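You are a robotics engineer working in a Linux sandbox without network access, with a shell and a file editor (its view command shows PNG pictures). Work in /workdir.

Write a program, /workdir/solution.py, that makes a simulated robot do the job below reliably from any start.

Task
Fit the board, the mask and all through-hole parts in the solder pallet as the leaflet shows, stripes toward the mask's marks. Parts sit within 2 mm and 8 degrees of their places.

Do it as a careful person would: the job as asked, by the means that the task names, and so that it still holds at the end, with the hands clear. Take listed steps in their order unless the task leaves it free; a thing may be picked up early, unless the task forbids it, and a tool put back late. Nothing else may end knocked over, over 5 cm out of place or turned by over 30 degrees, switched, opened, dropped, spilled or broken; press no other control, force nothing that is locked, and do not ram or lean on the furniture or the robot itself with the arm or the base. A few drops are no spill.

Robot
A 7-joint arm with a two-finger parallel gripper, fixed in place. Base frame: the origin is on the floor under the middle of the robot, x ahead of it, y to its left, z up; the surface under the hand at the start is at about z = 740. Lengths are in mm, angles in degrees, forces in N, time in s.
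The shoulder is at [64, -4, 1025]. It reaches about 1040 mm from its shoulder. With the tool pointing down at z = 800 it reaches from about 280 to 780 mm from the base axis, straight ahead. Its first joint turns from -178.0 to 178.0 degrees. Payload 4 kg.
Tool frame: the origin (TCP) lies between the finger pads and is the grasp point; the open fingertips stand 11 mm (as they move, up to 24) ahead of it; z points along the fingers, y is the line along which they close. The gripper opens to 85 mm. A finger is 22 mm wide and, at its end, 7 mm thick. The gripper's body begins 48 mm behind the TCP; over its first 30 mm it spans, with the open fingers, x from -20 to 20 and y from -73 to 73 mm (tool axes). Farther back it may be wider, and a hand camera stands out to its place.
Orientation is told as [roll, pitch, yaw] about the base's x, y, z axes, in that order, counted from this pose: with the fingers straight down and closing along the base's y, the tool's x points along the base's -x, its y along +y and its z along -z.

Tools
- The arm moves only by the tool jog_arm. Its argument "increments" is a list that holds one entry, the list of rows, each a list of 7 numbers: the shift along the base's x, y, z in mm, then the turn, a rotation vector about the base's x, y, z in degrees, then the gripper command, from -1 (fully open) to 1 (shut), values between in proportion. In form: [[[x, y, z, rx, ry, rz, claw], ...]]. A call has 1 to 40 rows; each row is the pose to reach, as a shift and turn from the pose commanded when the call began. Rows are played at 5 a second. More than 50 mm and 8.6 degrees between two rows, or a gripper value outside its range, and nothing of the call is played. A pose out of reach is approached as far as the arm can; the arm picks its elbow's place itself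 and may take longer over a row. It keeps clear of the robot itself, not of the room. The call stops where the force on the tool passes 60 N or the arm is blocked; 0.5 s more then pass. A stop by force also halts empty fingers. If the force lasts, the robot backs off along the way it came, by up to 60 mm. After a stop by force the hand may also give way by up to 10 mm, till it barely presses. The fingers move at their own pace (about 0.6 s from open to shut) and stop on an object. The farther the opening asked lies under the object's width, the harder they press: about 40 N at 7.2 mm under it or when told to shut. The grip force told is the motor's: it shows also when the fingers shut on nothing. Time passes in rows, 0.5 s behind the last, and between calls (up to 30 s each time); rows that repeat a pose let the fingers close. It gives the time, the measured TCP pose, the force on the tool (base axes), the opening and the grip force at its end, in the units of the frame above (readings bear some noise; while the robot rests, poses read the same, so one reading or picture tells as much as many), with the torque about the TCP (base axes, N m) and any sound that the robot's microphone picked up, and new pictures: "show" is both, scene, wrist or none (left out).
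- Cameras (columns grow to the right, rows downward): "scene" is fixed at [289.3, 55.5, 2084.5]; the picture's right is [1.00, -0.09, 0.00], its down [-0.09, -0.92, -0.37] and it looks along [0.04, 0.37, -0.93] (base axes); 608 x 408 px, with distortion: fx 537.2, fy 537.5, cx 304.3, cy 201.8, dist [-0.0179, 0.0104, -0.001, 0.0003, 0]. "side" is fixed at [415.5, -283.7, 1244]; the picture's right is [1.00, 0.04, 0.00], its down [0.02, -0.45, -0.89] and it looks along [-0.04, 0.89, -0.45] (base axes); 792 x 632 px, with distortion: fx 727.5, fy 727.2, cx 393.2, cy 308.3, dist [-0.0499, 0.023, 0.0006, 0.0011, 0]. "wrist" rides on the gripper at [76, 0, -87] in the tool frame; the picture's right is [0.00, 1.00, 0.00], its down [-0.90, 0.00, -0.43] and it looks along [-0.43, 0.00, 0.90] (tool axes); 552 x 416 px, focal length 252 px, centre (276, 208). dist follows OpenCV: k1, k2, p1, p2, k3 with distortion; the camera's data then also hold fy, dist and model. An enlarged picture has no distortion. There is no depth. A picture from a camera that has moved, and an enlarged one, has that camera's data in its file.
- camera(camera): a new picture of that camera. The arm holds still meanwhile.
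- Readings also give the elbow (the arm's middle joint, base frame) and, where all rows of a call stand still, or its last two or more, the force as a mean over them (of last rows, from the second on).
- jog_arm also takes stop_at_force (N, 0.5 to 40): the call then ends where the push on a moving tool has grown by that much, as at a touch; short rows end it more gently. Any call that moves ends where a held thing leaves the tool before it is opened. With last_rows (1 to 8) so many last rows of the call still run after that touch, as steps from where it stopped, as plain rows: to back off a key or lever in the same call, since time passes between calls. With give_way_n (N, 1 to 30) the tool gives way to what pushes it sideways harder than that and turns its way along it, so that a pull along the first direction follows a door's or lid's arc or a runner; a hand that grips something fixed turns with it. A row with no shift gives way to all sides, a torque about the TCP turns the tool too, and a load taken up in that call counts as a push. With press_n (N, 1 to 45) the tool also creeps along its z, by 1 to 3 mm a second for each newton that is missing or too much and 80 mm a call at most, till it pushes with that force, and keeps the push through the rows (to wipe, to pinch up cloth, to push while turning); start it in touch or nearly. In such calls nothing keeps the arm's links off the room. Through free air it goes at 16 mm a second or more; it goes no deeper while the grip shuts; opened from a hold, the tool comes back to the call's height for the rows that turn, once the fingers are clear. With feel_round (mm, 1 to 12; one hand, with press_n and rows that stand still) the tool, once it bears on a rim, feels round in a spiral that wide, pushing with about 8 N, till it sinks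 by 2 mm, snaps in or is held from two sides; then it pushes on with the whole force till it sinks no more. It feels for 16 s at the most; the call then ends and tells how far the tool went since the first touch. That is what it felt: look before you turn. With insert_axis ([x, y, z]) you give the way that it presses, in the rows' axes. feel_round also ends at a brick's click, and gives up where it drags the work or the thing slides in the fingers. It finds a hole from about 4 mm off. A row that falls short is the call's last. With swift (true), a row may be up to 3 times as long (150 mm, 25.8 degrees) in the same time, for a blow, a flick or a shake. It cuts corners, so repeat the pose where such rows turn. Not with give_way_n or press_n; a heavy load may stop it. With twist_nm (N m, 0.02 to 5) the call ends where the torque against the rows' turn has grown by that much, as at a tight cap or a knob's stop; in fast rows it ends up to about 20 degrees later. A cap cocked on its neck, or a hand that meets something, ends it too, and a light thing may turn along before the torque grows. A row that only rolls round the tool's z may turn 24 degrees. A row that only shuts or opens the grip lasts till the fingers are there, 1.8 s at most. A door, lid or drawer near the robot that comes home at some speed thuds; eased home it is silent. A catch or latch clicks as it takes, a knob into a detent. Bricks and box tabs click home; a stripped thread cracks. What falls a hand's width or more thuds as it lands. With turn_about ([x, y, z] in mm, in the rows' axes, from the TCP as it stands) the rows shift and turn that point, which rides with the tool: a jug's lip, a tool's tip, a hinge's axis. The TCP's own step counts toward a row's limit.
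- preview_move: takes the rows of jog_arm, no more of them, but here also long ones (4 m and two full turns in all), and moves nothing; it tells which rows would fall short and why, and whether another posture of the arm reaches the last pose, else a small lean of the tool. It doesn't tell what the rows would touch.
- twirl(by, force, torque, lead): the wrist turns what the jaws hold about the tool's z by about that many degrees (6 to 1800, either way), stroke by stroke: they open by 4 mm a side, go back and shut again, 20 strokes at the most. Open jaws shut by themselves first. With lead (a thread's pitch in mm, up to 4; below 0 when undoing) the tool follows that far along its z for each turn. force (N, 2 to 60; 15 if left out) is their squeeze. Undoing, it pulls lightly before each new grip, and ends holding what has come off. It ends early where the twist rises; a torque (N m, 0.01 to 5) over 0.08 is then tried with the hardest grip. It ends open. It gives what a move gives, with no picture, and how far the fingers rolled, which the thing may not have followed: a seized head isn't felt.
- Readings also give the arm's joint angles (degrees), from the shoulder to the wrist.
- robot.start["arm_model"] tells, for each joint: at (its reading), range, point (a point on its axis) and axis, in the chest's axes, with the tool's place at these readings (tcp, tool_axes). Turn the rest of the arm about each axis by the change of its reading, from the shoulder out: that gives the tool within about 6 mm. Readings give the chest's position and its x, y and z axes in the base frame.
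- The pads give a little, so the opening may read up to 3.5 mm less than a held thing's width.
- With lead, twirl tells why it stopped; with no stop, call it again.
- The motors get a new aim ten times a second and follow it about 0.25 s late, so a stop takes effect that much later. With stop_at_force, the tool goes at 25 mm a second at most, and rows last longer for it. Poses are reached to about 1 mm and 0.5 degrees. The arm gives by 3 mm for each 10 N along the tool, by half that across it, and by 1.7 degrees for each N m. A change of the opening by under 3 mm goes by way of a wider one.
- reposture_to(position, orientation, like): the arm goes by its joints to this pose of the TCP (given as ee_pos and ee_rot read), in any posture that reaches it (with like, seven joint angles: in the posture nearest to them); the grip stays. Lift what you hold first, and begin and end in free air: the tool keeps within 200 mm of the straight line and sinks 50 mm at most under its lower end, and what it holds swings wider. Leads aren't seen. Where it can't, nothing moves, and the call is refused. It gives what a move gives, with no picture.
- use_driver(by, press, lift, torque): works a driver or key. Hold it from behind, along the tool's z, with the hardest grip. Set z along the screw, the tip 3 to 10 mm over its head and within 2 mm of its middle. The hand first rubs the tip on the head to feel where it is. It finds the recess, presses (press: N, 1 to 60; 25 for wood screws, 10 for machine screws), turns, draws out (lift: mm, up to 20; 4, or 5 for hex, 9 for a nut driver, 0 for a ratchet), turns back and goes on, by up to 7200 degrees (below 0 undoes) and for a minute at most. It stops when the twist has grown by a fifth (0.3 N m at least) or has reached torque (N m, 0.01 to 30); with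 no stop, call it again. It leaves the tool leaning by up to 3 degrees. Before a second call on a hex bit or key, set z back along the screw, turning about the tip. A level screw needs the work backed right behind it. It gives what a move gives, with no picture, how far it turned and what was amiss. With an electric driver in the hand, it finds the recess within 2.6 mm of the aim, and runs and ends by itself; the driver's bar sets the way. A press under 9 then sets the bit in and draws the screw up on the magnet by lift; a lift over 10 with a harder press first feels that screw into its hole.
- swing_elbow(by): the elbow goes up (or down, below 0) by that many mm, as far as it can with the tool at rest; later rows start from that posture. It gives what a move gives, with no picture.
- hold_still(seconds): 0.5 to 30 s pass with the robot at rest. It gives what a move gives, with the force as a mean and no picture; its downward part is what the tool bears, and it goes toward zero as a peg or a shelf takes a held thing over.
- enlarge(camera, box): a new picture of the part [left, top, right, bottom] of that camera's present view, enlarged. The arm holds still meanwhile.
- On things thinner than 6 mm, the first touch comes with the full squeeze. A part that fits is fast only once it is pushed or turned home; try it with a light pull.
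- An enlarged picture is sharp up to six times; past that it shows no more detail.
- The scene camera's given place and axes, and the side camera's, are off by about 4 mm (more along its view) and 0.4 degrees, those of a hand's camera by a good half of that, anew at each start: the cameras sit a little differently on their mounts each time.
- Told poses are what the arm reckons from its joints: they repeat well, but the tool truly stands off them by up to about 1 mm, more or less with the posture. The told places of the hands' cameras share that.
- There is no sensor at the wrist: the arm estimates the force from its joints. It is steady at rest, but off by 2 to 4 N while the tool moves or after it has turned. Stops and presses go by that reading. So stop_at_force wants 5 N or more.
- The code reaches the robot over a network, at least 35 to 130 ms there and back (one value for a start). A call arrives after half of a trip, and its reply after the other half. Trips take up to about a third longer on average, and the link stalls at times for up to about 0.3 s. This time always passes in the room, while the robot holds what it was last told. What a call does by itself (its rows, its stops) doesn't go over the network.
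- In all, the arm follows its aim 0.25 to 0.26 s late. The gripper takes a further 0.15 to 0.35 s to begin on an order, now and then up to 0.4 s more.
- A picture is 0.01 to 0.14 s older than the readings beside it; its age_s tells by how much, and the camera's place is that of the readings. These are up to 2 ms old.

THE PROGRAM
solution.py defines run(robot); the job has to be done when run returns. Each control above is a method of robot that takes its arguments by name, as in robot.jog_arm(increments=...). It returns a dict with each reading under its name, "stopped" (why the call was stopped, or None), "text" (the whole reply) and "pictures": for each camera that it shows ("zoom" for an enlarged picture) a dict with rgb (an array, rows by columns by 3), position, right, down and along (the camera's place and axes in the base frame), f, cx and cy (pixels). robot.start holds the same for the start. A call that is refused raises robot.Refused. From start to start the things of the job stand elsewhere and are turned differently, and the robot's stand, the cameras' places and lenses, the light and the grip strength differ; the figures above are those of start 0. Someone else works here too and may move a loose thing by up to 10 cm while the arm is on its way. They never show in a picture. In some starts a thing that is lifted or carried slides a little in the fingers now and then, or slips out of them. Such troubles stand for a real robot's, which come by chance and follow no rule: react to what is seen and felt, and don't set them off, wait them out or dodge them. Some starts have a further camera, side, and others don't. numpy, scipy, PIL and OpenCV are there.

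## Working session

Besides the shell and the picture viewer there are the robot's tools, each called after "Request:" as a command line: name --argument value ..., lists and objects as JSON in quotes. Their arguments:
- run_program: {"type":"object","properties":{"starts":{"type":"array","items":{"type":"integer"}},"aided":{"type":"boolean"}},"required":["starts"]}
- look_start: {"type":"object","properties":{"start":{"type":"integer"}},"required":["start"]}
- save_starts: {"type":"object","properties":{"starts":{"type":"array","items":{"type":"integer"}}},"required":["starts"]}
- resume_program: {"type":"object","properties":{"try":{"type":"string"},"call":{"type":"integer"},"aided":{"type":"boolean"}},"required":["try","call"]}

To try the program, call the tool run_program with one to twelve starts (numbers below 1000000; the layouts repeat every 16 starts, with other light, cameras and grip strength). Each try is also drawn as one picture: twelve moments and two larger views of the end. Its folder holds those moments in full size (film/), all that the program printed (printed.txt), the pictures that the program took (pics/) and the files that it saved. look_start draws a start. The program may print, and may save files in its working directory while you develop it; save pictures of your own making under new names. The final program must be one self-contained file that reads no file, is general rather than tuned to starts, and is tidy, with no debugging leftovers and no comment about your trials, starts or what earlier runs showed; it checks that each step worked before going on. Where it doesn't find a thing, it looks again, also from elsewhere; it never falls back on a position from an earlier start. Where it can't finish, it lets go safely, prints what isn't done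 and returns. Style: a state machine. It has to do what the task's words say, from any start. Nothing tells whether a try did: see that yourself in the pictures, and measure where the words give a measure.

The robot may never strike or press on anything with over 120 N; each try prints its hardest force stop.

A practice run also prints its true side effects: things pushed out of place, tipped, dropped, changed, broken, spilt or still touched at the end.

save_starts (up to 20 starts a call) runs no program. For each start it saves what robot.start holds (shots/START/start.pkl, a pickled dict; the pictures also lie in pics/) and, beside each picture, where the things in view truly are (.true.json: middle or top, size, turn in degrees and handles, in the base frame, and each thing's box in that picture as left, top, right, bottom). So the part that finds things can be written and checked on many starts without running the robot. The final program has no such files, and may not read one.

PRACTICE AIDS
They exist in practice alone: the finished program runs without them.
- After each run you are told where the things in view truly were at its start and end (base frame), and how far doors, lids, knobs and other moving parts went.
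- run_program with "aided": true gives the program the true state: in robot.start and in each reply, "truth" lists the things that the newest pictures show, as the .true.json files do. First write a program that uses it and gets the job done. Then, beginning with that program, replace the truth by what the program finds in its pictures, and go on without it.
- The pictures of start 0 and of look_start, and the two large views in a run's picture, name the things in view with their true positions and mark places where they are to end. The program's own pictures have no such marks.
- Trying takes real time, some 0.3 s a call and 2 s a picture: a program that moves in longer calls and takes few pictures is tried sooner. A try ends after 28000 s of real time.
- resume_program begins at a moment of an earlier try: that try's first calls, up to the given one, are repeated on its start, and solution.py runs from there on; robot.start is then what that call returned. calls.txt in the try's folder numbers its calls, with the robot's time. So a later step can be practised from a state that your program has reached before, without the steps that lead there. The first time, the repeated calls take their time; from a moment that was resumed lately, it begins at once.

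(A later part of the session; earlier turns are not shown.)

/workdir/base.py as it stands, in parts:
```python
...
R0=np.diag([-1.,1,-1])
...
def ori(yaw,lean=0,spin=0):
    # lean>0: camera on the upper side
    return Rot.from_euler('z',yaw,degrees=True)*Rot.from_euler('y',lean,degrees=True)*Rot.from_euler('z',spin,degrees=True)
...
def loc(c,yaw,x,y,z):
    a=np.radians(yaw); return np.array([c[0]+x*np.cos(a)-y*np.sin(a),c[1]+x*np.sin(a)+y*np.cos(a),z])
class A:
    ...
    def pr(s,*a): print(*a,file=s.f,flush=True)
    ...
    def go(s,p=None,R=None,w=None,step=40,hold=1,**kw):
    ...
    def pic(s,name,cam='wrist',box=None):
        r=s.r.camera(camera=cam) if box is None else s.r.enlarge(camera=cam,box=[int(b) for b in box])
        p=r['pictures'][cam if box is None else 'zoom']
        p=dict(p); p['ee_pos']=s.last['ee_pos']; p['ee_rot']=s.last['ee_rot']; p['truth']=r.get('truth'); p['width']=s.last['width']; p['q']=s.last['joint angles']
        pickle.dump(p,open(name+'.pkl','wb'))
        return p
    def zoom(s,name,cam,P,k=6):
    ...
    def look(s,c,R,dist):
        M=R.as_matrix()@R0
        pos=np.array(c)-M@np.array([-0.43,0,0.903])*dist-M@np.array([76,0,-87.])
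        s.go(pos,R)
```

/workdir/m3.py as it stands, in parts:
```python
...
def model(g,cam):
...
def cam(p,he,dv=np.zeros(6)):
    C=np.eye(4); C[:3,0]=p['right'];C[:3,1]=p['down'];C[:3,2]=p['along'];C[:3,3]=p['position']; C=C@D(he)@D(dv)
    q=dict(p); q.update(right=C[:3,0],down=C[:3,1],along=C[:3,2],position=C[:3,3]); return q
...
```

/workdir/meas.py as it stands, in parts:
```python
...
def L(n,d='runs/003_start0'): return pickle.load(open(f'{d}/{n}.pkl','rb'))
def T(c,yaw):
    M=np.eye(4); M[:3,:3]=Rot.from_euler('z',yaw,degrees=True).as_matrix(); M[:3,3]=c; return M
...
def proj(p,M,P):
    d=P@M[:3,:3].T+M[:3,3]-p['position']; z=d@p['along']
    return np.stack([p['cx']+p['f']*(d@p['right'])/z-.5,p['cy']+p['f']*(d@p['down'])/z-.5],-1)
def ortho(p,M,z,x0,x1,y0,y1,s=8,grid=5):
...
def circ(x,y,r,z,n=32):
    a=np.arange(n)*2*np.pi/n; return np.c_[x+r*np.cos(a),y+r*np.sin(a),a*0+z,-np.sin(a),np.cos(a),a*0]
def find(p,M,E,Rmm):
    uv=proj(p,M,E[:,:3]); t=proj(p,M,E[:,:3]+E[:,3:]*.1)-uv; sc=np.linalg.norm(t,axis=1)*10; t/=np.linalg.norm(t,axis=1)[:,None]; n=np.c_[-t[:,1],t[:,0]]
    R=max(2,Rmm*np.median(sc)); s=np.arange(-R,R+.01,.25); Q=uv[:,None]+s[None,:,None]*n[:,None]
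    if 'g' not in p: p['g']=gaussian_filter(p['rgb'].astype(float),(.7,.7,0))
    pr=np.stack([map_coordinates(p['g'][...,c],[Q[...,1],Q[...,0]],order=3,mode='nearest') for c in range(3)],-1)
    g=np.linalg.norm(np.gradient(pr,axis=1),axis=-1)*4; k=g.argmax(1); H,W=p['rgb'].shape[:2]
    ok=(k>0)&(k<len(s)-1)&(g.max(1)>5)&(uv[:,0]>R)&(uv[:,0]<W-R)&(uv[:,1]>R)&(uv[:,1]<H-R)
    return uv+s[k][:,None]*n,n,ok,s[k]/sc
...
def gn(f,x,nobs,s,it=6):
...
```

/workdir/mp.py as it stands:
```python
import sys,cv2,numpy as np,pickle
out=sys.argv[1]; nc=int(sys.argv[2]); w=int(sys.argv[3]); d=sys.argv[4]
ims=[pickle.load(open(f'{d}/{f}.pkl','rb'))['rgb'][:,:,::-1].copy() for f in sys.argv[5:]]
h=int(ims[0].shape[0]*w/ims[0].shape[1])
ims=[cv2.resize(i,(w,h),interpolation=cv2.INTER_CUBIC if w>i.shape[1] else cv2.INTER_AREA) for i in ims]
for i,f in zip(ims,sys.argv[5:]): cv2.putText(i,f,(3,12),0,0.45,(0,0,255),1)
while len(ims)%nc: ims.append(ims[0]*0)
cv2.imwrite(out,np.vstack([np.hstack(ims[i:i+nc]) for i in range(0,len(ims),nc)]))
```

```bash
cd /workdir; cat > m5.py <<'E'
from meas import *
from m3 import cam
np.set_printoptions(suppress=True,linewidth=200)
HE=np.array([1.75,-1.24,3.61,.35,.05,0])
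def addl(E,a,b,n1,n2=None,n=12):
    a=np.array(a,float);b=np.array(b,float);t=(b-a)/np.linalg.norm(b-a); s=np.linspace(.12,.88,n)[:,None]
    E.append(np.c_[a+s*(b-a),np.tile(np.r_[t,n1,n2 if n2 is not None else -np.array(n1)],(n,1))])
U=(0,0,1)
def rc(E,x,y,w,h,z,kind='top',n=12,z0=None):
    w/=2;h/=2;c=[(x-w,y-h,z),(x+w,y-h,z),(x+w,y+h,z),(x-w,y+h,z)];N=[(0,-1,0),(1,0,0),(0,1,0),(-1,0,0)]
    for i in range(4):
        addl(E,c[i],c[(i+1)%4],*{'top':(U,N[i]),'flat':(U,None),'foot':(N[i],(0,0,-1))}[kind],n=n)
        if z0 is not None:
            addl(E,c[i],(*c[i][:2],z0),N[i],N[i-1]);addl(E,c[i],(*c[i][:2],z0),N[i-1],N[i])
def ci(E,x,y,r,z,flat=False):
    e=circ(x,y,r,z,48); n=np.c_[e[:,4],-e[:,3],e[:,5]]; k=n[:,0]>-.7
    E.append(np.c_[e,np.tile(U,(48,1)),n*0+[0,0,-1] if flat else n][k])
def BA(names,M0,G,model,Rs=(2,1.2,.8,.6),fix=[]):
  P=[L(n) for n in names]
  for p in P: p['g']=gaussian_filter(p['rgb'].astype(float),(.7,.7,0))
  K=list(G); x=np.r_[M0,np.zeros(6*len(P)),[G[k] for k in K]]; x0=x.copy()
  def un(x): return T(x[:3],x[3]),x[4:4+6*len(P)].reshape(-1,6),dict(zip(K,x[-len(K):]))
  for R in Rs:
    M,dv,g=un(x); E=model(g); obs=[]
    for p,d in zip(P,dv):
        c=cam(p,HE,d); v=M[:3,:3].T@(c['position']-M[:3,3])-E[:,:3]
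        q,n,ok,_=find(c,M,E[:,:6],R); ok&=((v*E[:,6:9]).sum(1)>0)&((v*E[:,9:12]).sum(1)<0); obs.append((q[ok],n[ok],ok))
    def f(x):
        M,dv,g=un(x); E=model(g)
        r=np.concatenate([((proj(cam(p,HE,d),M,E[ok,:3])-q)*n).sum(1) for p,d,(q,n,ok) in zip(P,dv,obs)])
        return np.r_[r,(dv*[2,2,2,12,12,12]).ravel(),(x-x0)[-len(K):]*.1,(x-x0)[2]*100]
    x,r=gn(f,x,sum(o[2].sum() for o in obs),R/3,1); print(R,np.median(abs(r)),x[:4].round(2))
  M,dv,g=un(x); print(dv.round(2)); print({k:round(float(v),2) for k,v in g.items()})
  return M,[cam(p,HE,d) for p,d in zip(P,dv)]
def kit(g):
    E=[]
    rc(E,g['tx'],g['ty'],g['tw'],g['th'],g['tz'],n=60)
    rc(E,-54,54,g['Tw'],g['Th'],g['Tz']); rc(E,-54,54+g['Ly'],g['Lw'],g['Lh'],g['Lz'],'flat')
    for x in (-54,0,54):
        ci(E,x,0,g['Br'],g['Bz']); ci(E,x,0,g['Bi'],g['Biz'],True)
        rc(E,x,-42,g['Rw'],g['Rh'],g['Rz'],z0=10); rc(E,x+g['Sx'],-42,g['Sw'],g['Sh'],g['Sz'],'flat'); rc(E,x,-42,g['Rw'],g['Rh'],g['R0'],'foot')
        rc(E,x,-82,g['Xw'],g['Xh'],g['Xz'],z0=10); rc(E,x,-82+g['Oy'],g['Ow'],g['Oh'],g['Oz'],'flat')
    for x in (66,108): ci(E,x,54,g['Pr'],g['Pz']); ci(E,x,54,g['Pi'],g['Piz'],True)
    for y in (0,-42): rc(E,106,y,g['Yw'],g['Yh'],g['Yz'],z0=10)
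    rc(E,14,54,g['Cw'],g['Ch'],g['Cz']);rc(E,14,54,g['Cw'],g['Ch'],g['R0'],'foot')
    return np.vstack(E)
if __name__=='__main__':
  M=T([546.3,407,740],-35.2)
  G=dict(tx=20,ty=-14,tw=220,th=200,tz=9,Tw=41,Th=35,Tz=39,Ly=8.3,Lw=35,Lh=13.5,Lz=39,Br=12.5,Bz=44,Bi=10,Biz=45,Rw=29,Rh=15,Rz=31,R0=9,Sx=-11.3,Sw=4.5,Sh=13.6,Sz=31,Xw=23,Xh=13,Xz=29,Oy=-5,Ow=22,Oh=2.6,Oz=29,Pr=9,Pz=36,Pi=6.5,Piz=37,Yw=26,Yh=12,Yz=30,Cw=30,Ch=18,Cz=18)
  cv2.imwrite('v/a.png',np.hstack([ortho(cam(L(n),HE),M,9,-105,145,-125,100,s=3.6) for n in ('kit1','kit3')]))
  M,C=BA(['kit0','kit1','kit2','kit3','kitq0','kitq1','kitq2','kitq3'],[546.3,407,740,-35.2],G,kit)
  def board(g):
    E=[]; rc(E,0,0,220,150,g['z'],n=60); rc(E,g['x'],g['y'],g['w'],g['h'],g['hz'],'flat',n=30); return np.vstack(E)
  BA(['board0','board1','board2'],[36,730,740,-48.8],dict(z=1.6,x=-32,y=8,w=32,h=17,hz=27),board)
  def mask(g):
    E=[]; rc(E,0,0,220,150,g['z'],n=60);rc(E,0,0,220,150,g['z0'],'foot',n=60); rc(E,g['x'],g['y'],g['w'],g['h'],g['hz'],n=30,z0=9)
    for x in (0,42,84):
        rc(E,x+g['mx'],-25,g['mw'],g['mh'],g['mz'],'flat'); rc(E,x-42,g['ry'],g['rw'],g['rh'],g['mz'],'flat')
        rc(E,x,-25,g['ww'],g['wh'],g['wz'],'flat');rc(E,x,-25,g['tw'],g['th'],g['z'],'flat')
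    return np.vstack(E)
  BA(['mask0','maskq2','maskq3','masko0','masko1','masko2'],[178,859,740,-46.7],dict(z=8,z0=0,x=12,y=8,w=30,h=11,hz=28,mx=-19.1,mw=3.2,mh=9.2,mz=8.2,ry=-70.5,rw=21,rh=3,ww=29.6,wh=15.6,wz=5,tw=33.6,th=19.6),mask,Rs=(2,1.2,.8,.6,.5))
E
python3 m5.py
```

```text
2 0.2003643888446088 [546.03 406.6  740.   -34.85]
1.2 0.19370656115220075 [546.06 406.61 740.   -34.83]
0.8 0.23077563363823117 [546.08 406.61 740.   -34.83]
0.6 0.2360898746049977 [546.09 406.61 740.   -34.83]
[[-0.14 -0.08  0.54  0.01  0.01 -0.01]
 [ 0.87 -0.14 -0.03  0.    0.07  0.13]
 [-0.14  0.11 -0.07 -0.03  0.03  0.02]
 [ 0.16  0.18 -0.09 -0.05  0.03 -0.02]
 [-0.14 -0.18 -0.01  0.02 -0.02 -0.03]
 [-0.1   0.16  0.09  0.01 -0.04  0.  ]
 [-0.2   0.03 -0.14 -0.01 -0.03 -0.04]
 [-0.33  0.21 -0.24 -0.02 -0.04 -0.02]]
{'tx': 18.7, 'ty': -13.38, 'tw': 219.51, 'th': 200.74, 'tz': 8.88, 'Tw': 40.85, 'Th': 34.88, 'Tz': 37.78, 'Ly': 7.96, 'Lw': 34.3, 'Lh': 13.31, 'Lz': 39.15, 'Br': 12.31, 'Bz': 44.21, 'Bi': 9.7, 'Biz': 45.14, 'Rw': 28.32, 'Rh': 14.01, 'Rz': 31.06, 'R0': 9.1, 'Sx': -11.0, 'Sw': 4.51, 'Sh': 13.32, 'Sz': 30.86, 'Xw': 22.67, 'Xh': 11.97, 'Xz': 28.91, 'Oy': -4.86, 'Ow': 22.48, 'Oh': 2.35, 'Oz': 28.74, 'Pr': 8.9, 'Pz': 35.99, 'Pi': 6.15, 'Piz': 37.08, 'Yw': 25.31, 'Yh': 11.35, 'Yz': 29.98, 'Cw': 29.58, 'Ch': 17.62, 'Cz': 17.23}
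2 0.2039327613041873 [ 35.94 729.5  740.   -48.81]
1.2 0.19814073357857548 [ 36.15 729.49 740.   -48.84]
0.8 0.2185661176217835 [ 36.16 729.37 740.   -48.83]
0.6 0.22611716430853293 [ 36.18 729.37 740.   -48.84]
[[-0.51 -0.09  0.01  0.   -0.05 -0.  ]
 [-0.23 -0.1   0.07  0.01 -0.02 -0.  ]
 [ 0.73  0.2  -0.08 -0.    0.06  0.04]]
{'z': 1.85, 'x': -32.24, 'y': 7.89, 'w': 29.97, 'h': 15.96, 'hz': 27.33}
2 0.16881006776785917 [178.59 858.15 740.   -46.69]
1.2 0.13939869956613193 [178.61 858.15 740.   -46.69]
0.8 0.1951408386596041 [178.62 858.12 740.   -46.69]
0.6 0.19028638234119358 [178.62 858.1  740.   -46.69]
0.5 0.19607229240733906 [178.63 858.09 740.   -46.7 ]
[[ 0.16 -0.19  0.08  0.02 -0.02  0.01]
 [ 0.05 -0.15  0.2   0.02 -0.01 -0.02]
 [ 0.09 -0.17 -0.05  0.02 -0.03  0.02]
 [-0.05 -0.25 -0.19  0.04 -0.07 -0.  ]
 [-0.15 -0.17 -0.29  0.03 -0.04  0.03]
 [-0.1   0.94  0.23 -0.09  0.   -0.04]]
{'z': 7.05, 'z0': -5.09, 'x': 12.0, 'y': 9.13, 'w': 29.67, 'h': 10.72, 'hz': 26.25, 'mx': -19.08, 'mw': 3.23, 'mh': 9.18, 'mz': 7.2, 'ry': -70.43, 'rw': 21.08, 'rh': 3.06, 'ww': 29.62, 'wh': 15.61, 'wz': 4.95, 'tw': 33.71, 'th': 19.67}
```

View /workdir/v/a.png

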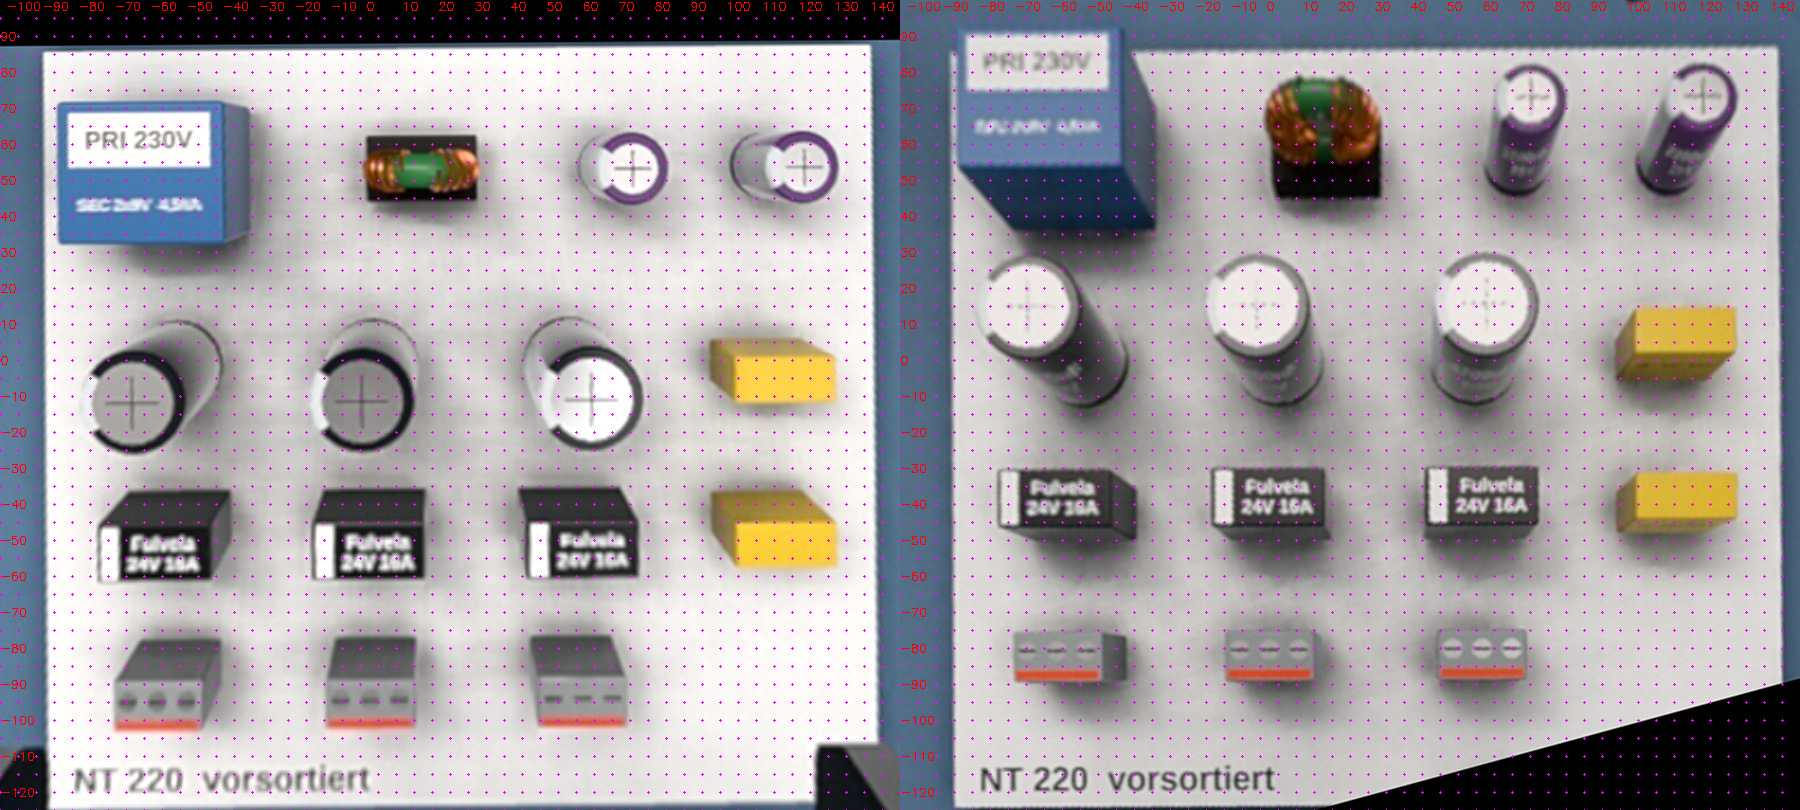

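```bash
cd /workdir; cat base.py > solution.py; cat >> solution.py <<'E'
def tip(w): return -32.5+np.sqrt(57.15**2-(w/2-5.3)**2)
def run(robot):
    a=A(robot)
    PAL=([341.1,607.4],-46.6); BO=([36.1,729.6],-48.84); MA=([178.4,858.5],-46.7); KIT=([546.1,406.8],-34.83)
    def exact(p,R,**k):
        a.go(p,R,**k)
        for i in range(2):
            if np.linalg.norm(a.p-p)>.35: a.go(p,R)
    def rel(d,step=40,**k):
        n=int(np.ceil(abs(d)/step)); rows=[[0,0,d*i/n,0,0,0,a.claw] for i in range(1,n+1)]
        p=a.p; l=a.last=robot.jog_arm(increments=[rows+[rows[-1]]],**k)
        a.pr('rel',d,np.round(a.p-p,1),'F',l['force'],l['torque'],'w',l['width'],l['grip_force'],l['t'],l['stopped'],{k:v for k,v in l.items() if 'sound' in k or 'hear' in k})
        return l
    def hold(t=.5):
        p=a.p;l=a.last=robot.hold_still(seconds=t); a.pr('hold',np.round(a.p-p,1),l['ee_rot'],'F',l['force'],l['torque'],'w',l['width'])
    def tcp(F,xy,z0,w,h,low,lean):
        R=ori(F[1]-90,lean); t=np.radians(lean); zc=(h+low+11*np.sin(t))/2; e=(zc-low-11*np.sin(t))/np.cos(t)
        return loc(*F,*xy,z0+zc)+R.apply([0,0,tip(w)-e]),R
    def job(name,F,xy,z0,xy2,z1,w,h,low,lean,up,hov):
        a.pr('==',name)
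        p,R=tcp(F,xy,z0,w,h,low,lean); q,S=tcp(PAL,xy2,z1,w,h,low,lean)
        exact(p+[0,0,up],R,w=w+14); a.pic(name+'_a',box=[184,150,368,289])
        exact(p,R,step=15); hold(); a.pic(name+'_b',box=[184,170,368,309]); a.zoom(name+'_sb','side',p-[0,0,15])
        a.claw=1; a.last=robot.jog_arm(increments=[[[0,0,0,0,0,0,1]]*2]); hold(); a.pic(name+'_c',box=[184,170,368,309])
        rel(2,1); rel(up-2,12); hold(); a.pic(name+'_d',box=[184,170,368,309]); a.zoom(name+'_sd','side',a.p-[0,0,25])
        if name in('board','mask'): a.pic(name+'_D')
        a.go(q+[0,0,up],S,step=25); exact(q+[0,0,hov],S,step=15); hold(); a.pic(name+'_e',box=[184,170,368,309]); a.pic(name+'_E')
        l=rel(-hov-3,2,stop_at_force=10); a.pr('left',np.round(a.p-q,1)); hold()
        if name in ('board','T'): a.pr(l['text'])
        a.pic(name+'_f',box=[184,170,368,309]); a.zoom(name+'_sf','side',q-[0,0,15])
        l=rel(-3,1,stop_at_force=15); a.pr('left',np.round(a.p-q,1)); hold()
        rel(3,3); a.pr('left',np.round(a.p-q,1))
        a.claw=1-2*(w+5)/85; a.last=robot.jog_arm(increments=[[[0,0,0,0,0,0,a.claw]]*2]); hold(); a.pr('left',np.round(a.p-q,1))
        rel(up,15)
    a.go([400,450,900],ori(-137,20)); hold(); hold(); hold()
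    a.go([100,650,900],ori(-137,20)); hold(); hold(); hold()
    job('board',BO,(-32,8),740,(-32,8),749,30,27.4,5,24,60,22)
    job('mask',MA,(12,8),740,(12,8),750.6,30,28,9.5,45,60,32)
    a.go([400,500,850],ori(-130,12))
    job('T',KIT,(-54,54),749,(-78,48),750.6,41,30,14,14,60,18)
    for i in range(3): job(f'B{i}',KIT,(-54+54*i,0),749,(-22+46*i,48),750.6,25,36,17,12,65,18)
    for i in range(2): job(f'P{i}',KIT,(66+42*i,54),749,(54+34*i,8),750.6,18,28,12,12,65,18)
    job('C',KIT,(14,54),749,(-80,8),750.6,30,33.5,10,12,65,18)
    for i in range(2): job(f'Y{i}',KIT,(106,-42*i),749,(-84+42*i,-25),750.6,26,21,10,8,65,18)
    for i in range(3): job(f'R{i}',KIT,(-54+54*i,-42),749,(42*i,-25),750.6,29,22,10,8,65,18)
    for i in range(3): job(f'X{i}',KIT,(-54+54*i,-82),749,(-42+42*i,-59),750.6,23,20,10,8,65,18)
    a.look(loc(*PAL,0,-15,760),ori(-136.6,25.4),230); hold(); a.pic('end',box=[138,90,414,298]); a.zoom('send','side',loc(*PAL,0,0,765),3.5)
E
```

```text
(no output)
```

Request:
run_program --starts '[0]' --aided true

```text
start 0: the program ran to its end; ended at 622 s after 594 calls; force stops 0; side effects: none; picture: runs/004_start0/film.png
truly, at the start (base frame, mm): black solder pallet middle [341.0, 608.0, 751.0], turned -47.0 degrees; green power board middle [36.0, 730.0, 754.0], turned -49.0 degrees; beige placing mask middle [178.0, 859.0, 754.0], turned -47.0 degrees; blue transformer middle [533.0, 482.0, 762.0], turned -35.0 degrees; large black capacitor middle [502.0, 438.0, 765.0], turned -35.0 degrees; large black capacitor middle [546.0, 407.0, 765.0], turned -35.0 degrees; large black capacitor middle [590.0, 376.0, 765.0], turned -35.0 degrees; purple capacitor middle [631.0, 414.0, 761.0], turned -35.0 degrees; purple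 capacitor middle [666.0, 390.0, 761.0], turned -35.0 degrees; upright ring choke middle [588.0, 443.0, 764.0], turned -35.0 degrees; yellow film capacitor middle [633.0, 347.0, 758.0], turned -35.0 degrees; yellow film capacitor middle [609.0, 312.0, 758.0], turned -35.0 degrees; black power relay middle [478.0, 404.0, 758.0], turned -35.0 degrees; black power relay middle [522.0, 373.0, 758.0], turned -35.0 degrees; black power relay middle [566.0, 342.0, 758.0], turned -35.0 degrees; grey screw terminal middle [455.0, 371.0, 757.0], turned -35.0 degrees
truly, at the end (base frame, mm): black solder pallet middle [342.0, 608.0, 751.0], turned -47.0 degrees; green power board middle [342.0, 608.0, 764.0], turned -47.0 degrees; beige placing mask middle [341.0, 608.0, 766.0], turned -47.0 degrees; blue transformer middle [323.0, 698.0, 765.0], turned -47.0 degrees; large black capacitor middle [361.0, 657.0, 768.0], turned -47.0 degrees; large black capacitor middle [393.0, 624.0, 768.0], turned -48.0 degrees; large black capacitor middle [424.0, 590.0, 768.0], turned -47.0 degrees; purple capacitor middle [384.0, 574.0, 764.0], turned -47.0 degrees; purple capacitor middle [408.0, 550.0, 764.0], turned -46.0 degrees; upright ring choke middle [292.0, 672.0, 767.0], turned -47.0 degrees; yellow film capacitor middle [266.0, 652.0, 761.0], turned -47.0 degrees; yellow film capacitor middle [294.0, 622.0, 761.0], turned -47.0 degrees; black power relay middle [323.0, 591.0, 761.0], turned -47.0 degrees; black power relay middle [352.0, 561.0, 761.0], turned -47.0 degrees; black power relay middle [381.0, 529.0, 761.0], turned -47.0 degrees; grey screw terminal middle [269.0, 598.0, 760.0], turned -47.0 degrees
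```

```bash
cd /workdir; head -125 runs/004_start0/log.txt | cut -c1-190; grep -A1 -E "^rel (-21|-3) " runs/004_start0/log.txt | grep -v "^--" | cut -c1-70| paste - - | tail -26; python3 mp.py v/b.png 4 480 runs/004_start0 board_D board_E mask_D mask_E mask_sb mask_sf T_d T_sd B1_d B1_sd C_d C_sd R1_e R1_sf end send
```

```text
go [400. 450. 900.] reach 489 err [0.4 0.1 0.1] [ 0.07  0.06 -0.27] F [0.4, -3.0, -2.3] w 85.2 0.0 t 4.4 None [ 75  32  29  99 -22  34   7]
hold [ 0.1  0.  -0.1] [0.0, 20.0, -137.2] F [0.4, -3.7, -1.8] [0.97, 0.09, 0.12] w 85.2
hold [0. 0. 0.] [0.0, 20.0, -137.2] F [0.5, -3.7, -2.4] [0.99, 0.12, 0.14] w 85.2
hold [0. 0. 0.] [0.0, 20.0, -137.2] F [1.0, -3.6, -2.3] [0.98, 0.2, 0.17] w 85.2
go [100. 650. 900.] reach 602 err [-0.8  0.  -0.6] [0.07 0.06 0.13] F [1.1, -1.7, -2.2] w 85.2 0.0 t 10.3 None [113  48  38  72 -17  53 -36]
hold [ 0.4 -0.1  0.5] [-0.2, 20.0, -136.9] F [0.6, -2.0, -1.7] [0.48, 0.15, -0.03] w 85.2
hold [ 0.   0.  -0.1] [-0.2, 20.0, -136.9] F [1.0, -2.0, -1.7] [0.46, 0.24, -0.01] w 85.2
hold [0. 0. 0.] [-0.2, 20.0, -136.9] F [1.3, -1.8, -1.7] [0.47, 0.3, 0.01] w 85.2
== board
go [ 16.8 755.2 831.2] reach 692 err [ 0.2 -0.5 -0.4] [-0.2   0.23  0.04] F [0.6, -1.1, -0.5] w 43.9 0.1 t 15.2 None [113  68  41  41 -19  64 -52]
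go [ 16.8 755.2 831.2] reach 692 err [-0.5  0.5  0.5] [-0.21 -0.32  0.08] F [-0.8, -1.0, -1.2] w 43.9 0.2 t 16.1 None [113  69  41  40 -19  64 -52]
go [ 16.8 755.2 831.2] reach 692 err [ 0.2  0.1 -0.3] [0.07 0.2  0.02] F [-1.2, -0.5, -2.0] w 43.9 0.1 t 17.1 None [113  68  41  41 -19  63 -52]
go [ 16.8 755.2 771.2] reach 687 err [-0.1 -0.2 -0.5] [ 0.    0.14 -0.02] F [-0.6, -1.1, -0.9] w 43.9 0.0 t 18.7 None [113  72  40  44 -20  57 -53]
go [ 16.8 755.2 771.2] reach 687 err [-0.3 -0.2  0.5] [-0.01 -0.41  0.02] F [-0.1, -1.0, -1.2] w 43.9 0.1 t 19.7 None [114  73  40  43 -19  58 -54]
go [ 16.8 755.2 771.2] reach 687 err [0.6 0.7 0.6] [0.07 0.2  0.02] F [-0.5, -2.1, -1.5] w 43.9 0.0 t 20.7 None [113  72  40  43 -20  58 -53]
hold [-0.3  0.   0. ] [-0.1, 23.9, -138.9] F [-0.4, -2.0, -1.9] [0.68, 0.03, -0.09] w 43.9
hold [0.  0.1 0. ] [-0.2, 24.0, -138.9] F [0.2, -2.3, -1.5] [0.64, 0.15, 0.29] w 30.0
rel 2 [ 0.4 -0.4  1.3] F [-1.5, -2.3, -4.5] [0.75, -0.08, 0.17] w 30.0 39.4 26.1 None {}
rel 58 [-0.2 -0.3 57.9] F [-1.7, -2.2, -3.0] [0.78, -0.09, 0.08] w 30.0 39.5 27.9 None {}
hold [-0.2  0.   0.1] [-0.2, 23.9, -138.9] F [-1.2, -2.3, -3.0] [0.8, -0.04, 0.09] w 30.0
go [320.8 632.2 840.2] reach 580 err [0.2 0.3 0.6] [ 0.27 -0.16  0.04] F [-0.4, -1.4, -3.5] w 30.0 39.9 t 32.7 None [ 89  51  30  78 -20  35 -15]
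go [320.8 632.2 802.2] reach 574 err [ 0.4 -0.3 -0.9] [-0.27 -0.12 -0.02] F [0.0, -2.4, -3.5] w 30.0 39.6 t 34.1 None [ 88  54  29  79 -21  31 -14]
go [320.8 632.2 802.2] reach 574 err [-0.7 -0.2  1. ] [ 0.34 -0.09 -0.02] F [1.1, -1.0, -4.2] w 30.0 39.6 t 35.0 None [ 88  54  28  79 -21  30 -14]
go [320.8 632.2 802.2] reach 574 err [ 0.3 -0.3 -0.9] [-0.2   0.08 -0.04] F [-1.4, -3.1, -3.7] w 30.0 39.2 t 36.0 None [ 88  54  29  79 -21  31 -14]
hold [-0.1  0.2  0.3] [0.1, 23.9, -136.6] F [-0.6, -3.6, -3.1] [0.91, 0.33, 0.15] w 30.0
rel -25 [  0.    1.  -20.1] F [1.3, 1.0, 3.5] [-0.61, 0.65, 0.59] w 30.0 40.0 40.6 None {}
left [0.2 0.9 1.3]
hold [ 0.3 -0.1 -0.1] [0.0, 24.1, -136.6] F [2.1, 2.9, 4.9] [-0.58, -0.09, -0.16] w 30.0
t: 40.6
ee_pos: [321.0, 633.1, 781.5]
ee_rot: [-0.1, 24.1, -136.6]
force: [1.3, 1.0, 3.5]
torque: [-0.61, 0.65, 0.59]
width: 30.0
grip_force: 40.0
joint angles: [87.2, 55.7, 27.5, 79.3, -21.6, 28.4, -14.3]
elbow: [83.1, 347.8, 1260.1]
joints allow a turn about the tool's z of: [190.0, -250.0]
chest position: [0.0, -0.1, 1024.8]
chest axes: [[1.0, 0.0, 0.0001], [0.0, 1.0, 0.0001], [-0.0001, -0.0001, 1.0]]
rel -3 [-0.1  0.2 -0.1] F [-1.3, -3.3, 11.4] [-0.27, 0.13, -0.31] w 30.0 39.7 43.1 None {}
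left [0.4 1.  1.1]
hold [-0.1  0.1  0. ] [0.0, 24.3, -136.6] F [-0.5, -2.8, 8.5] [0.53, 0.01, 0.47] w 30.0
rel 3 [0.1 0.  0. ] F [-1.5, -3.1, 4.8] [0.75, -0.44, 0.26] w 30.0 40.5 45.2 None {}
left [0.4 1.1 1.1]
hold [0.  0.  0.2] [0.0, 24.1, -136.6] F [-1.2, -0.5, -0.3] [0.05, -0.4, -0.24] w 35.3
left [0.5 0.9 1.2]
rel 60 [-0.2 -0.9 55.5] F [-1.6, -0.3, 0.4] [0.35, -0.35, -0.22] w 35.3 0.0 50.0 None {}
== mask
go [184.1 847.4 834.1] reach 699 err [-0.3  0.5 -0.6] [-0.14  0.15 -0.3 ] F [-1.7, -0.4, 0.6] w 43.9 0.0 t 52.1 None [105  76  49  37 -14  45 -52]
go [184.1 847.4 834.1] reach 699 err [-0.4  0.2  0.6] [0.39 0.1  0.25] F [-3.6, 0.6, 0.6] w 43.9 0.0 t 53.1 None [106  76  49  39 -15  43 -51]
go [184.1 847.4 834.1] reach 699 err [ 0.8 -0.5 -0. ] [-0.19 -0.32 -0.25] F [0.2, -0.1, 0.8] w 43.9 0.1 t 54.2 None [105  76  50  38 -14  44 -52]
go [184.1 847.4 774.1] reach 699 err [-0.4 -0.2 -0.3] [-0.09  0.19  0.17] F [-2.2, -0.5, 0.8] w 43.9 0.0 t 55.8 None [106  82  51  38 -18  40 -53]
go [184.1 847.4 774.1] reach 699 err [ 0.7  0.8 -0.2] [-0.09  0.19  0.17] F [-2.2, -2.5, 1.7] w 43.9 0.0 t 56.8 None [105  82  51  38 -18  40 -53]
go [184.1 847.4 774.1] reach 699 err [-0.3 -0.1  1. ] [-0.07 -0.34 -0.28] F [0.0, -1.3, 1.2] w 43.9 0.1 t 57.7 None [106  82  52  37 -17  41 -54]
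hold [ 0.  -0.1 -0.1] [0.4, 45.2, -136.7] F [0.5, -1.5, 1.6] [-0.05, 0.13, -0.15] w 43.9
hold [-0.2 -0.1 -0.1] [0.4, 45.2, -136.7] F [-2.1, -1.4, 0.4] [-0.02, -0.49, -0.24] w 30.0
rel 2 [0.2 0.1 0.1] F [-2.9, -0.7, -2.1] [0.21, -0.35, -0.22] w 30.0 39.9 62.6 None {}
rel 58 [-0.4 -0.5 58.7] F [-0.7, -1.1, -2.0] [0.12, -0.15, 0.1] w 30.0 40.1 64.4 None {}
hold [-0.1  0.1  0.5] [0.5, 45.1, -136.7] F [-0.9, -0.7, -2.4] [0.12, -0.2, 0.05] w 30.0
go [346.8 596.3 844.7] reach 465 err [-0.  -0.1 -0.2] [ 0.29 -0.    0.11] F [-1.7, 0.8, -3.6] w 30.0 40.1 t 68.8 None [ 95  48  33 104  -9  -6 -28]
go [346.8 596.3 816.7] reach 464 err [0.7 0.3 0.2] [-0.02  0.12  0.07] F [-1.7, 1.0, -2.6] w 30.0 39.7 t 70.0 None [ 94  51  32 104  -9  -8 -28]
go [346.8 596.3 816.7] reach 464 err [-0.4 -0.4 -0.4] [-0.02  0.12  0.07] F [-1.6, 1.0, -3.1] w 30.0 40.0 t 70.9 None [ 94  51  32 104  -9  -8 -28]
go [346.8 596.3 816.7] reach 464 err [-0.2 -0.3 -0.1] [-0.02  0.12  0.07] F [-1.8, 0.5, -2.9] w 30.0 39.3 t 71.9 None [ 94  51  32 104  -9  -8 -28]
hold [0.2 0.2 0.4] [-0.1, 44.9, -136.7] F [-1.1, -0.4, -2.7] [0.17, -0.24, -0.02] w 30.0
rel -35 [ -0.6   0.  -25.6] F [-1.0, -2.2, -1.3] [-0.18, 0.03, 0.28] w 30.0 39.5 77.2 stopped in row 17: the force on the tool changed by as much as was asked; the commanded pose now lies on
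left [-0.6 -0.1  6.7]
hold [0.  0.1 0.4] [0.2, 45.3, -136.7] F [-0.4, -1.4, -2.0] [-0.03, -0.07, 0.01] w 30.0
rel -3 [-0.1 -0.1 -2.2] F [-0.1, -0.1, -0.5] [-0.2, 0.4, 0.14] w 30.0 40.1 79.8 None {}
left [-0.7 -0.1  4.9]
hold [ 0.  -0.1 -0.1] [0.2, 45.2, -136.7] F [-0.7, 1.5, -0.4] [-0.29, 0.38, -0.07] w 30.0
rel 3 [ 0.  -0.1  2.6] F [-2.4, 1.1, -2.6] [-0.14, 0.1, -0.2] w 30.0 39.7 81.8 None {}
left [-0.7 -0.3  7.4]
hold [-0.1 -0.1 -0.1] [0.0, 45.5, -137.0] F [1.5, 0.0, 3.1] [0.04, 0.17, -0.09] w 35.3
left [0.3 0.1 8.7]
rel 60 [-0.5 -0.2 59. ] F [0.9, -0.9, -0.4] [0.17, 0.4, 0.02] w 35.5 0.2 85.8 None {}
go [400. 500. 850.] reach 556 err [ 0.6  0.3 -0.4] [ 0.22 -0.05  0.12] F [-2.6, -0.5, -1.2] w 35.5 0.1 t 87.5 None [59 42  5 83 -4 42 -3]
== T
go [530.4 478.8 847.6] reach 610 err [-0.5 -0.2  0.5] [-0.16  0.11  0.03] F [-1.8, 0.1, -1.3] w 55.7 0.2 t 89.2 None [44 50  0 68 -4 48 13]
go [530.4 478.8 847.6] reach 610 err [-0.  -0.  -0.5] [-0.16  0.11  0.03] F [-2.5, 0.6, -0.7] w 55.7 0.2 t 90.2 None [44 50  0 68 -4 48 13]
go [530.4 478.8 847.6] reach 610 err [ 0.1 -0.1  0.6] [-0.16  0.11  0.03] F [-2.1, -0.1, -0.2] w 55.7 0.1 t 91.2 None [44 50  0 68 -4 48 13]
go [530.4 478.8 787.6] reach 601 err [ 0.1 -0.  -0.6] [ 0.19 -0.25  0.01] F [-1.5, -0.2, -0.7] w 55.7 0.1 t 93.0 None [44 54  0 72 -4 40 14]
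go [530.4 478.8 787.6] reach 601 err [ 0.2  0.1 -0.3] [ 0.14 -0.33 -0.02] F [-1.9, -0.2, -0.7] w 55.7 0.1 t 94.0 None [44 54  0 72 -4 40 14]
hold [ 0.   0.  -0.1] [0.2, 14.3, -124.8] F [-1.4, -0.1, -0.5] [-0.17, -0.02, 0.07] w 55.7
hold [0. 0. 0.] [-0.1, 14.0, -124.8] F [-1.7, 0.3, 1.1] [-0.01, -0.14, 0.06] w 40.8
rel 2 [-0.5 -0.4  0.2] F [-1.1, 0.5, -2.7] [-0.21, -0.01, 0.15] w 40.8 39.9 99.5 None {}
rel 58 [ 0.1 -0.2 59.2] F [0.2, -1.9, -2.2] [0.2, 0.12, 0.05] w 40.8 39.6 101.3 None {}
hold [-0.1  0.  -0.2] [0.0, 13.8, -124.8] F [-0.4, -1.4, -1.5] [0.09, 0.09, 0.01] w 40.8
go [319.6 694.4 849.2] reach 686 err [-0.4  0.2  0. ] [-0.01 -0.42 -0.27] F [-0.4, 0.1, -1.7] w 40.8 40.3 t 105.8 None [ 76  61  10  43  -2  64 -28]
go [319.6 694.4 807.2] reach 680 err [ 0.9 -0.3  0.5] [0.   0.14 0.12] F [-2.7, 0.3, -2.1] w 40.8 39.5 t 107.2 None [ 75  64   9  45  -2  59 -27]
go [319.6 694.4 807.2] reach 680 err [-0.5 -0.1 -0.3] [-0.07  0.21  0.22] F [-2.3, 1.1, -2.0] w 40.8 39.1 t 108.2 None [ 75  64   9  45  -2  59 -28]
go [319.6 694.4 807.2] reach 680 err [-0.2  0.4  0.2] [ 0.42  0.12 -0.3 ] F [-2.3, -0.6, -3.1] w 40.8 39.4 t 109.1 None [ 75  64  10  46  -2  58 -28]
hold [ 0.1  0.  -0.1] [-0.4, 14.2, -137.0] F [-2.2, -0.3, -2.9] [0.13, -0.18, -0.07] w 40.8
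rel -21 [  0.7   0.5 -15.8] F [-0.6, -1.8, 6.3] [-0.06, -0.08, 0.11] w 40.8 39.4 113.3 None {}
left [0.6 0.9 2.3]
hold [0.  0.1 0. ] [-0.3, 14.2, -137.0] F [-0.9, -1.8, 6.3] [-0.09, -0.11, 0.08] w 40.8
t: 113.3
ee_pos: [320.2, 695.3, 791.5]
ee_rot: [-0.3, 14.2, -137.0]
force: [-0.6, -1.8, 6.3]
torque: [-0.06, -0.08, 0.11]
width: 40.8
grip_force: 39.4
joint angles: [75.3, 64.8, 9.4, 46.4, -2.3, 56.5, -28.1]
elbow: [161.9, 367.1, 1202.9]
joints allow a turn about the tool's z of: [160.0, -220.0]
chest position: [0.0, -0.2, 1024.8]
chest axes: [[1.0, 0.0, 0.0001], [0.0, 1.0, 0.0002], [-0.0001, -0.0002, 1.0]]
rel -3 [ 0.  -0.1  0. ] F [-0.9, -2.7, 8.6] [-0.2, 0.07, -0.03] w 40.8 39.9 115.8 None {}
left [0.6 0.9 2.3]
hold [0.  0.1 0. ] [-0.4, 14.3, -137.0] F [-0.8, -2.4, 8.6] [-0.23, 0.07, -0.03] w 40.8
rel 3 [0.1 0.  0. ] F [-0.3, -1.1, 5.0] [-0.13, 0.06, 0.0] w 40.8 39.8 117.8 None {}
left [0.7 1.  2.3]
hold [-0.1  0.   0. ] [-0.3, 14.2, -137.0] F [0.4, -0.4, -0.4] [0.05, -0.01, -0.06] w 46.3
left [0.5 0.8 2.3]
rel 60 [-0.2 -0.2 54.4] F [2.5, 0.3, 1.0] [-0.13, 0.54, 0.0] w 46.3 0.2 122.2 None {}
== B0
go [499.9 435.  857. ] reach 572 err [-0.1 -0.7  0.7] [-0.17 -0.24  0.07] F [3.0, 1.3, -1.3] w 39.1 0.1 t 124.7 None [42 44 -2 79 -1 46 12]
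go [499.9 435.  857. ] reach 572 err [ 0.1  0.6 -0.6] [-0.11  0.19  0.15] F [1.4, -0.4, 0.1] w 39.1 0.1 t 125.7 None [42 44 -2 78 -1 46 12]
go [499.9 435.  857. ] reach 572 err [ 0.3 -0.5  0.7] [ 0.16 -0.11 -0.27] F [1.1, 0.5, 0.3] w 39.1 0.1 t 126.7 None [42 44 -2 79 -1 45 12]
go [499.9 435.  792. ] reach 560 err [-0.9  0.3 -0.9] [ 0.08 -0.06  0.23] F [0.1, -0.8, 1.5] w 39.1 0.1 t 128.5 None [42 49 -2 82 -1 37 13]
go [499.9 435.  792. ] reach 560 err [0.4 0.  0.4] [ 0.08 -0.06  0.23] F [0.6, 0.4, 1.6] w 39.1 0.2 t 129.5 None [42 49 -2 82 -1 37 13]
go [499.9 435.  792. ] reach 560 err [ 0.3 -0.1  0.4] [ 0.08 -0.06 -0.27] F [1.3, -0.2, -0.1] w 39.1 0.2 t 130.4 None [42 49 -2 82 -1 37 12]
hold [ 0.1  0.1 -0.1] [0.0, 12.1, -125.1] F [1.3, 0.0, 0.0] [-0.31, 0.28, -0.15] w 39.1
hold [0. 0. 0.] [0.3, 11.7, -125.1] F [1.9, 0.1, -0.8] [-0.22, 0.52, -0.03] w 24.7
rel -21 [  0.4   0.  -16.1] F [-3.5, -0.5, 6.0] [-0.48, -0.33, 0.03] w	left [-0.2  0.5  1.5]
rel -3 [ 0.   0.1 -0.1] F [-2.0, -2.3, 10.7] [-0.14, -0.04, 0.01] w 24	left [-0.1  0.6  1.4]
rel -21 [  0.2   0.2 -16.2] F [0.7, -3.9, 4.7] [0.19, 0.2, 0.21] w 24.	left [0.3 0.  1.6]
rel -3 [0.2 0.2 0. ] F [-2.0, -1.0, 8.8] [-0.24, 0.04, -0.01] w 24.7 4	left [0.5 0.3 1.6]
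rel -21 [  0.2   0.  -16.6] F [-1.3, -3.3, 7.4] [-0.01, 0.19, 0.09] w 	left [0.4 0.3 1.3]
rel -3 [ 0.   0.  -0.1] F [-1.5, -2.2, 9.2] [-0.17, 0.12, -0.01] w 18.	left [0.4 0.3 1.2]
rel -21 [  0.   -0.3 -16.2] F [0.1, 0.5, 1.5] [-0.07, -0.01, 0.17] w 1	left [-0.2 -0.2  1.7]
rel -3 [ 0.1  0.1 -0.1] F [-0.8, -1.5, 4.4] [-0.03, 0.04, 0.0] w 18.0 	left [-0.1  0.   1.6]
rel -21 [  0.2   1.1 -16.3] F [-1.0, -2.8, 7.4] [-0.02, -0.19, -0.06] 	left [0.4 1.1 1.5]
rel -3 [ 0.  -0.1  0. ] F [-0.4, -2.3, 8.8] [-0.06, 0.12, 0.02] w 28.8	left [0.4 1.1 1.5]
rel -21 [  0.2  -0.4 -16.5] F [-4.2, -2.7, 5.4] [0.15, -0.71, 0.15] w 	left [0.  0.1 1.4]
rel -3 [ 0.   0.1 -0.1] F [-1.7, -4.1, 10.2] [-0.22, -0.05, -0.03] w 2	left [0.  0.2 1.3]
rel -21 [  0.5   0.6 -15.5] F [-0.4, -1.5, 5.8] [-0.02, 0.12, -0.08] w	left [0.4 0.8 1.8]
rel -3 [ 0.   0.  -0.1] F [-1.2, -3.4, 10.9] [-0.03, 0.06, 0.02] w 25.	left [0.4 0.8 1.7]
rel -21 [  0.2   1.2 -16.1] F [-1.6, -2.2, 9.0] [0.0, -0.05, -0.15] w 	left [0.  1.1 2.2]
rel -3 [0. 0. 0.] F [-1.0, -3.2, 11.0] [-0.07, 0.03, 0.04] w 28.8 40.0	left [0.  1.1 2.2]
rel -21 [  0.2   1.  -16.4] F [-1.2, -3.1, 8.0] [0.01, -0.08, 0.11] w 	left [0.2 0.8 1.9]
rel -3 [ 0.2  0.2 -0.1] F [-2.7, -3.4, 11.0] [-0.08, -0.11, 0.0] w 29.	left [0.4 1.  1.8]
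rel -21 [  0.2   0.9 -17.4] F [1.9, -1.4, 7.3] [0.23, 0.05, -0.05] w 2	left [-0.8  0.7  0.9]
rel -3 [0.1 0.  0. ] F [-1.0, -2.0, 10.9] [-0.05, 0.06, -0.01] w 28.8 	left [-0.7  0.7  0.9]
rel -21 [  0.2   0.4 -17.1] F [0.9, -2.3, 7.5] [0.19, 0.3, -0.02] w 22	left [-0.1  0.7  1.3]
rel -3 [ 0.   0.  -0.1] F [-1.2, -2.5, 10.0] [-0.08, -0.07, -0.03] w 2	left [-0.1  0.8  1.2]
rel -21 [  0.    0.7 -16.5] F [0.2, 0.9, 6.3] [-0.05, 0.08, 0.07] w 22	left [-0.   0.6  1.4]
rel -3 [ 0.   0.  -0.1] F [-1.3, -2.7, 9.9] [-0.04, 0.01, -0.01] w 22.	left [-0.   0.6  1.3]
rel -21 [  0.6   0.6 -17.7] F [-1.2, -2.0, 5.7] [0.12, -0.03, 0.02] w 	left [0.  0.5 0.3]
rel -3 [ 0.   0.  -0.1] F [-1.5, -1.9, 9.2] [-0.13, 0.02, -0.06] w 22.	left [0.  0.5 0.2]
```

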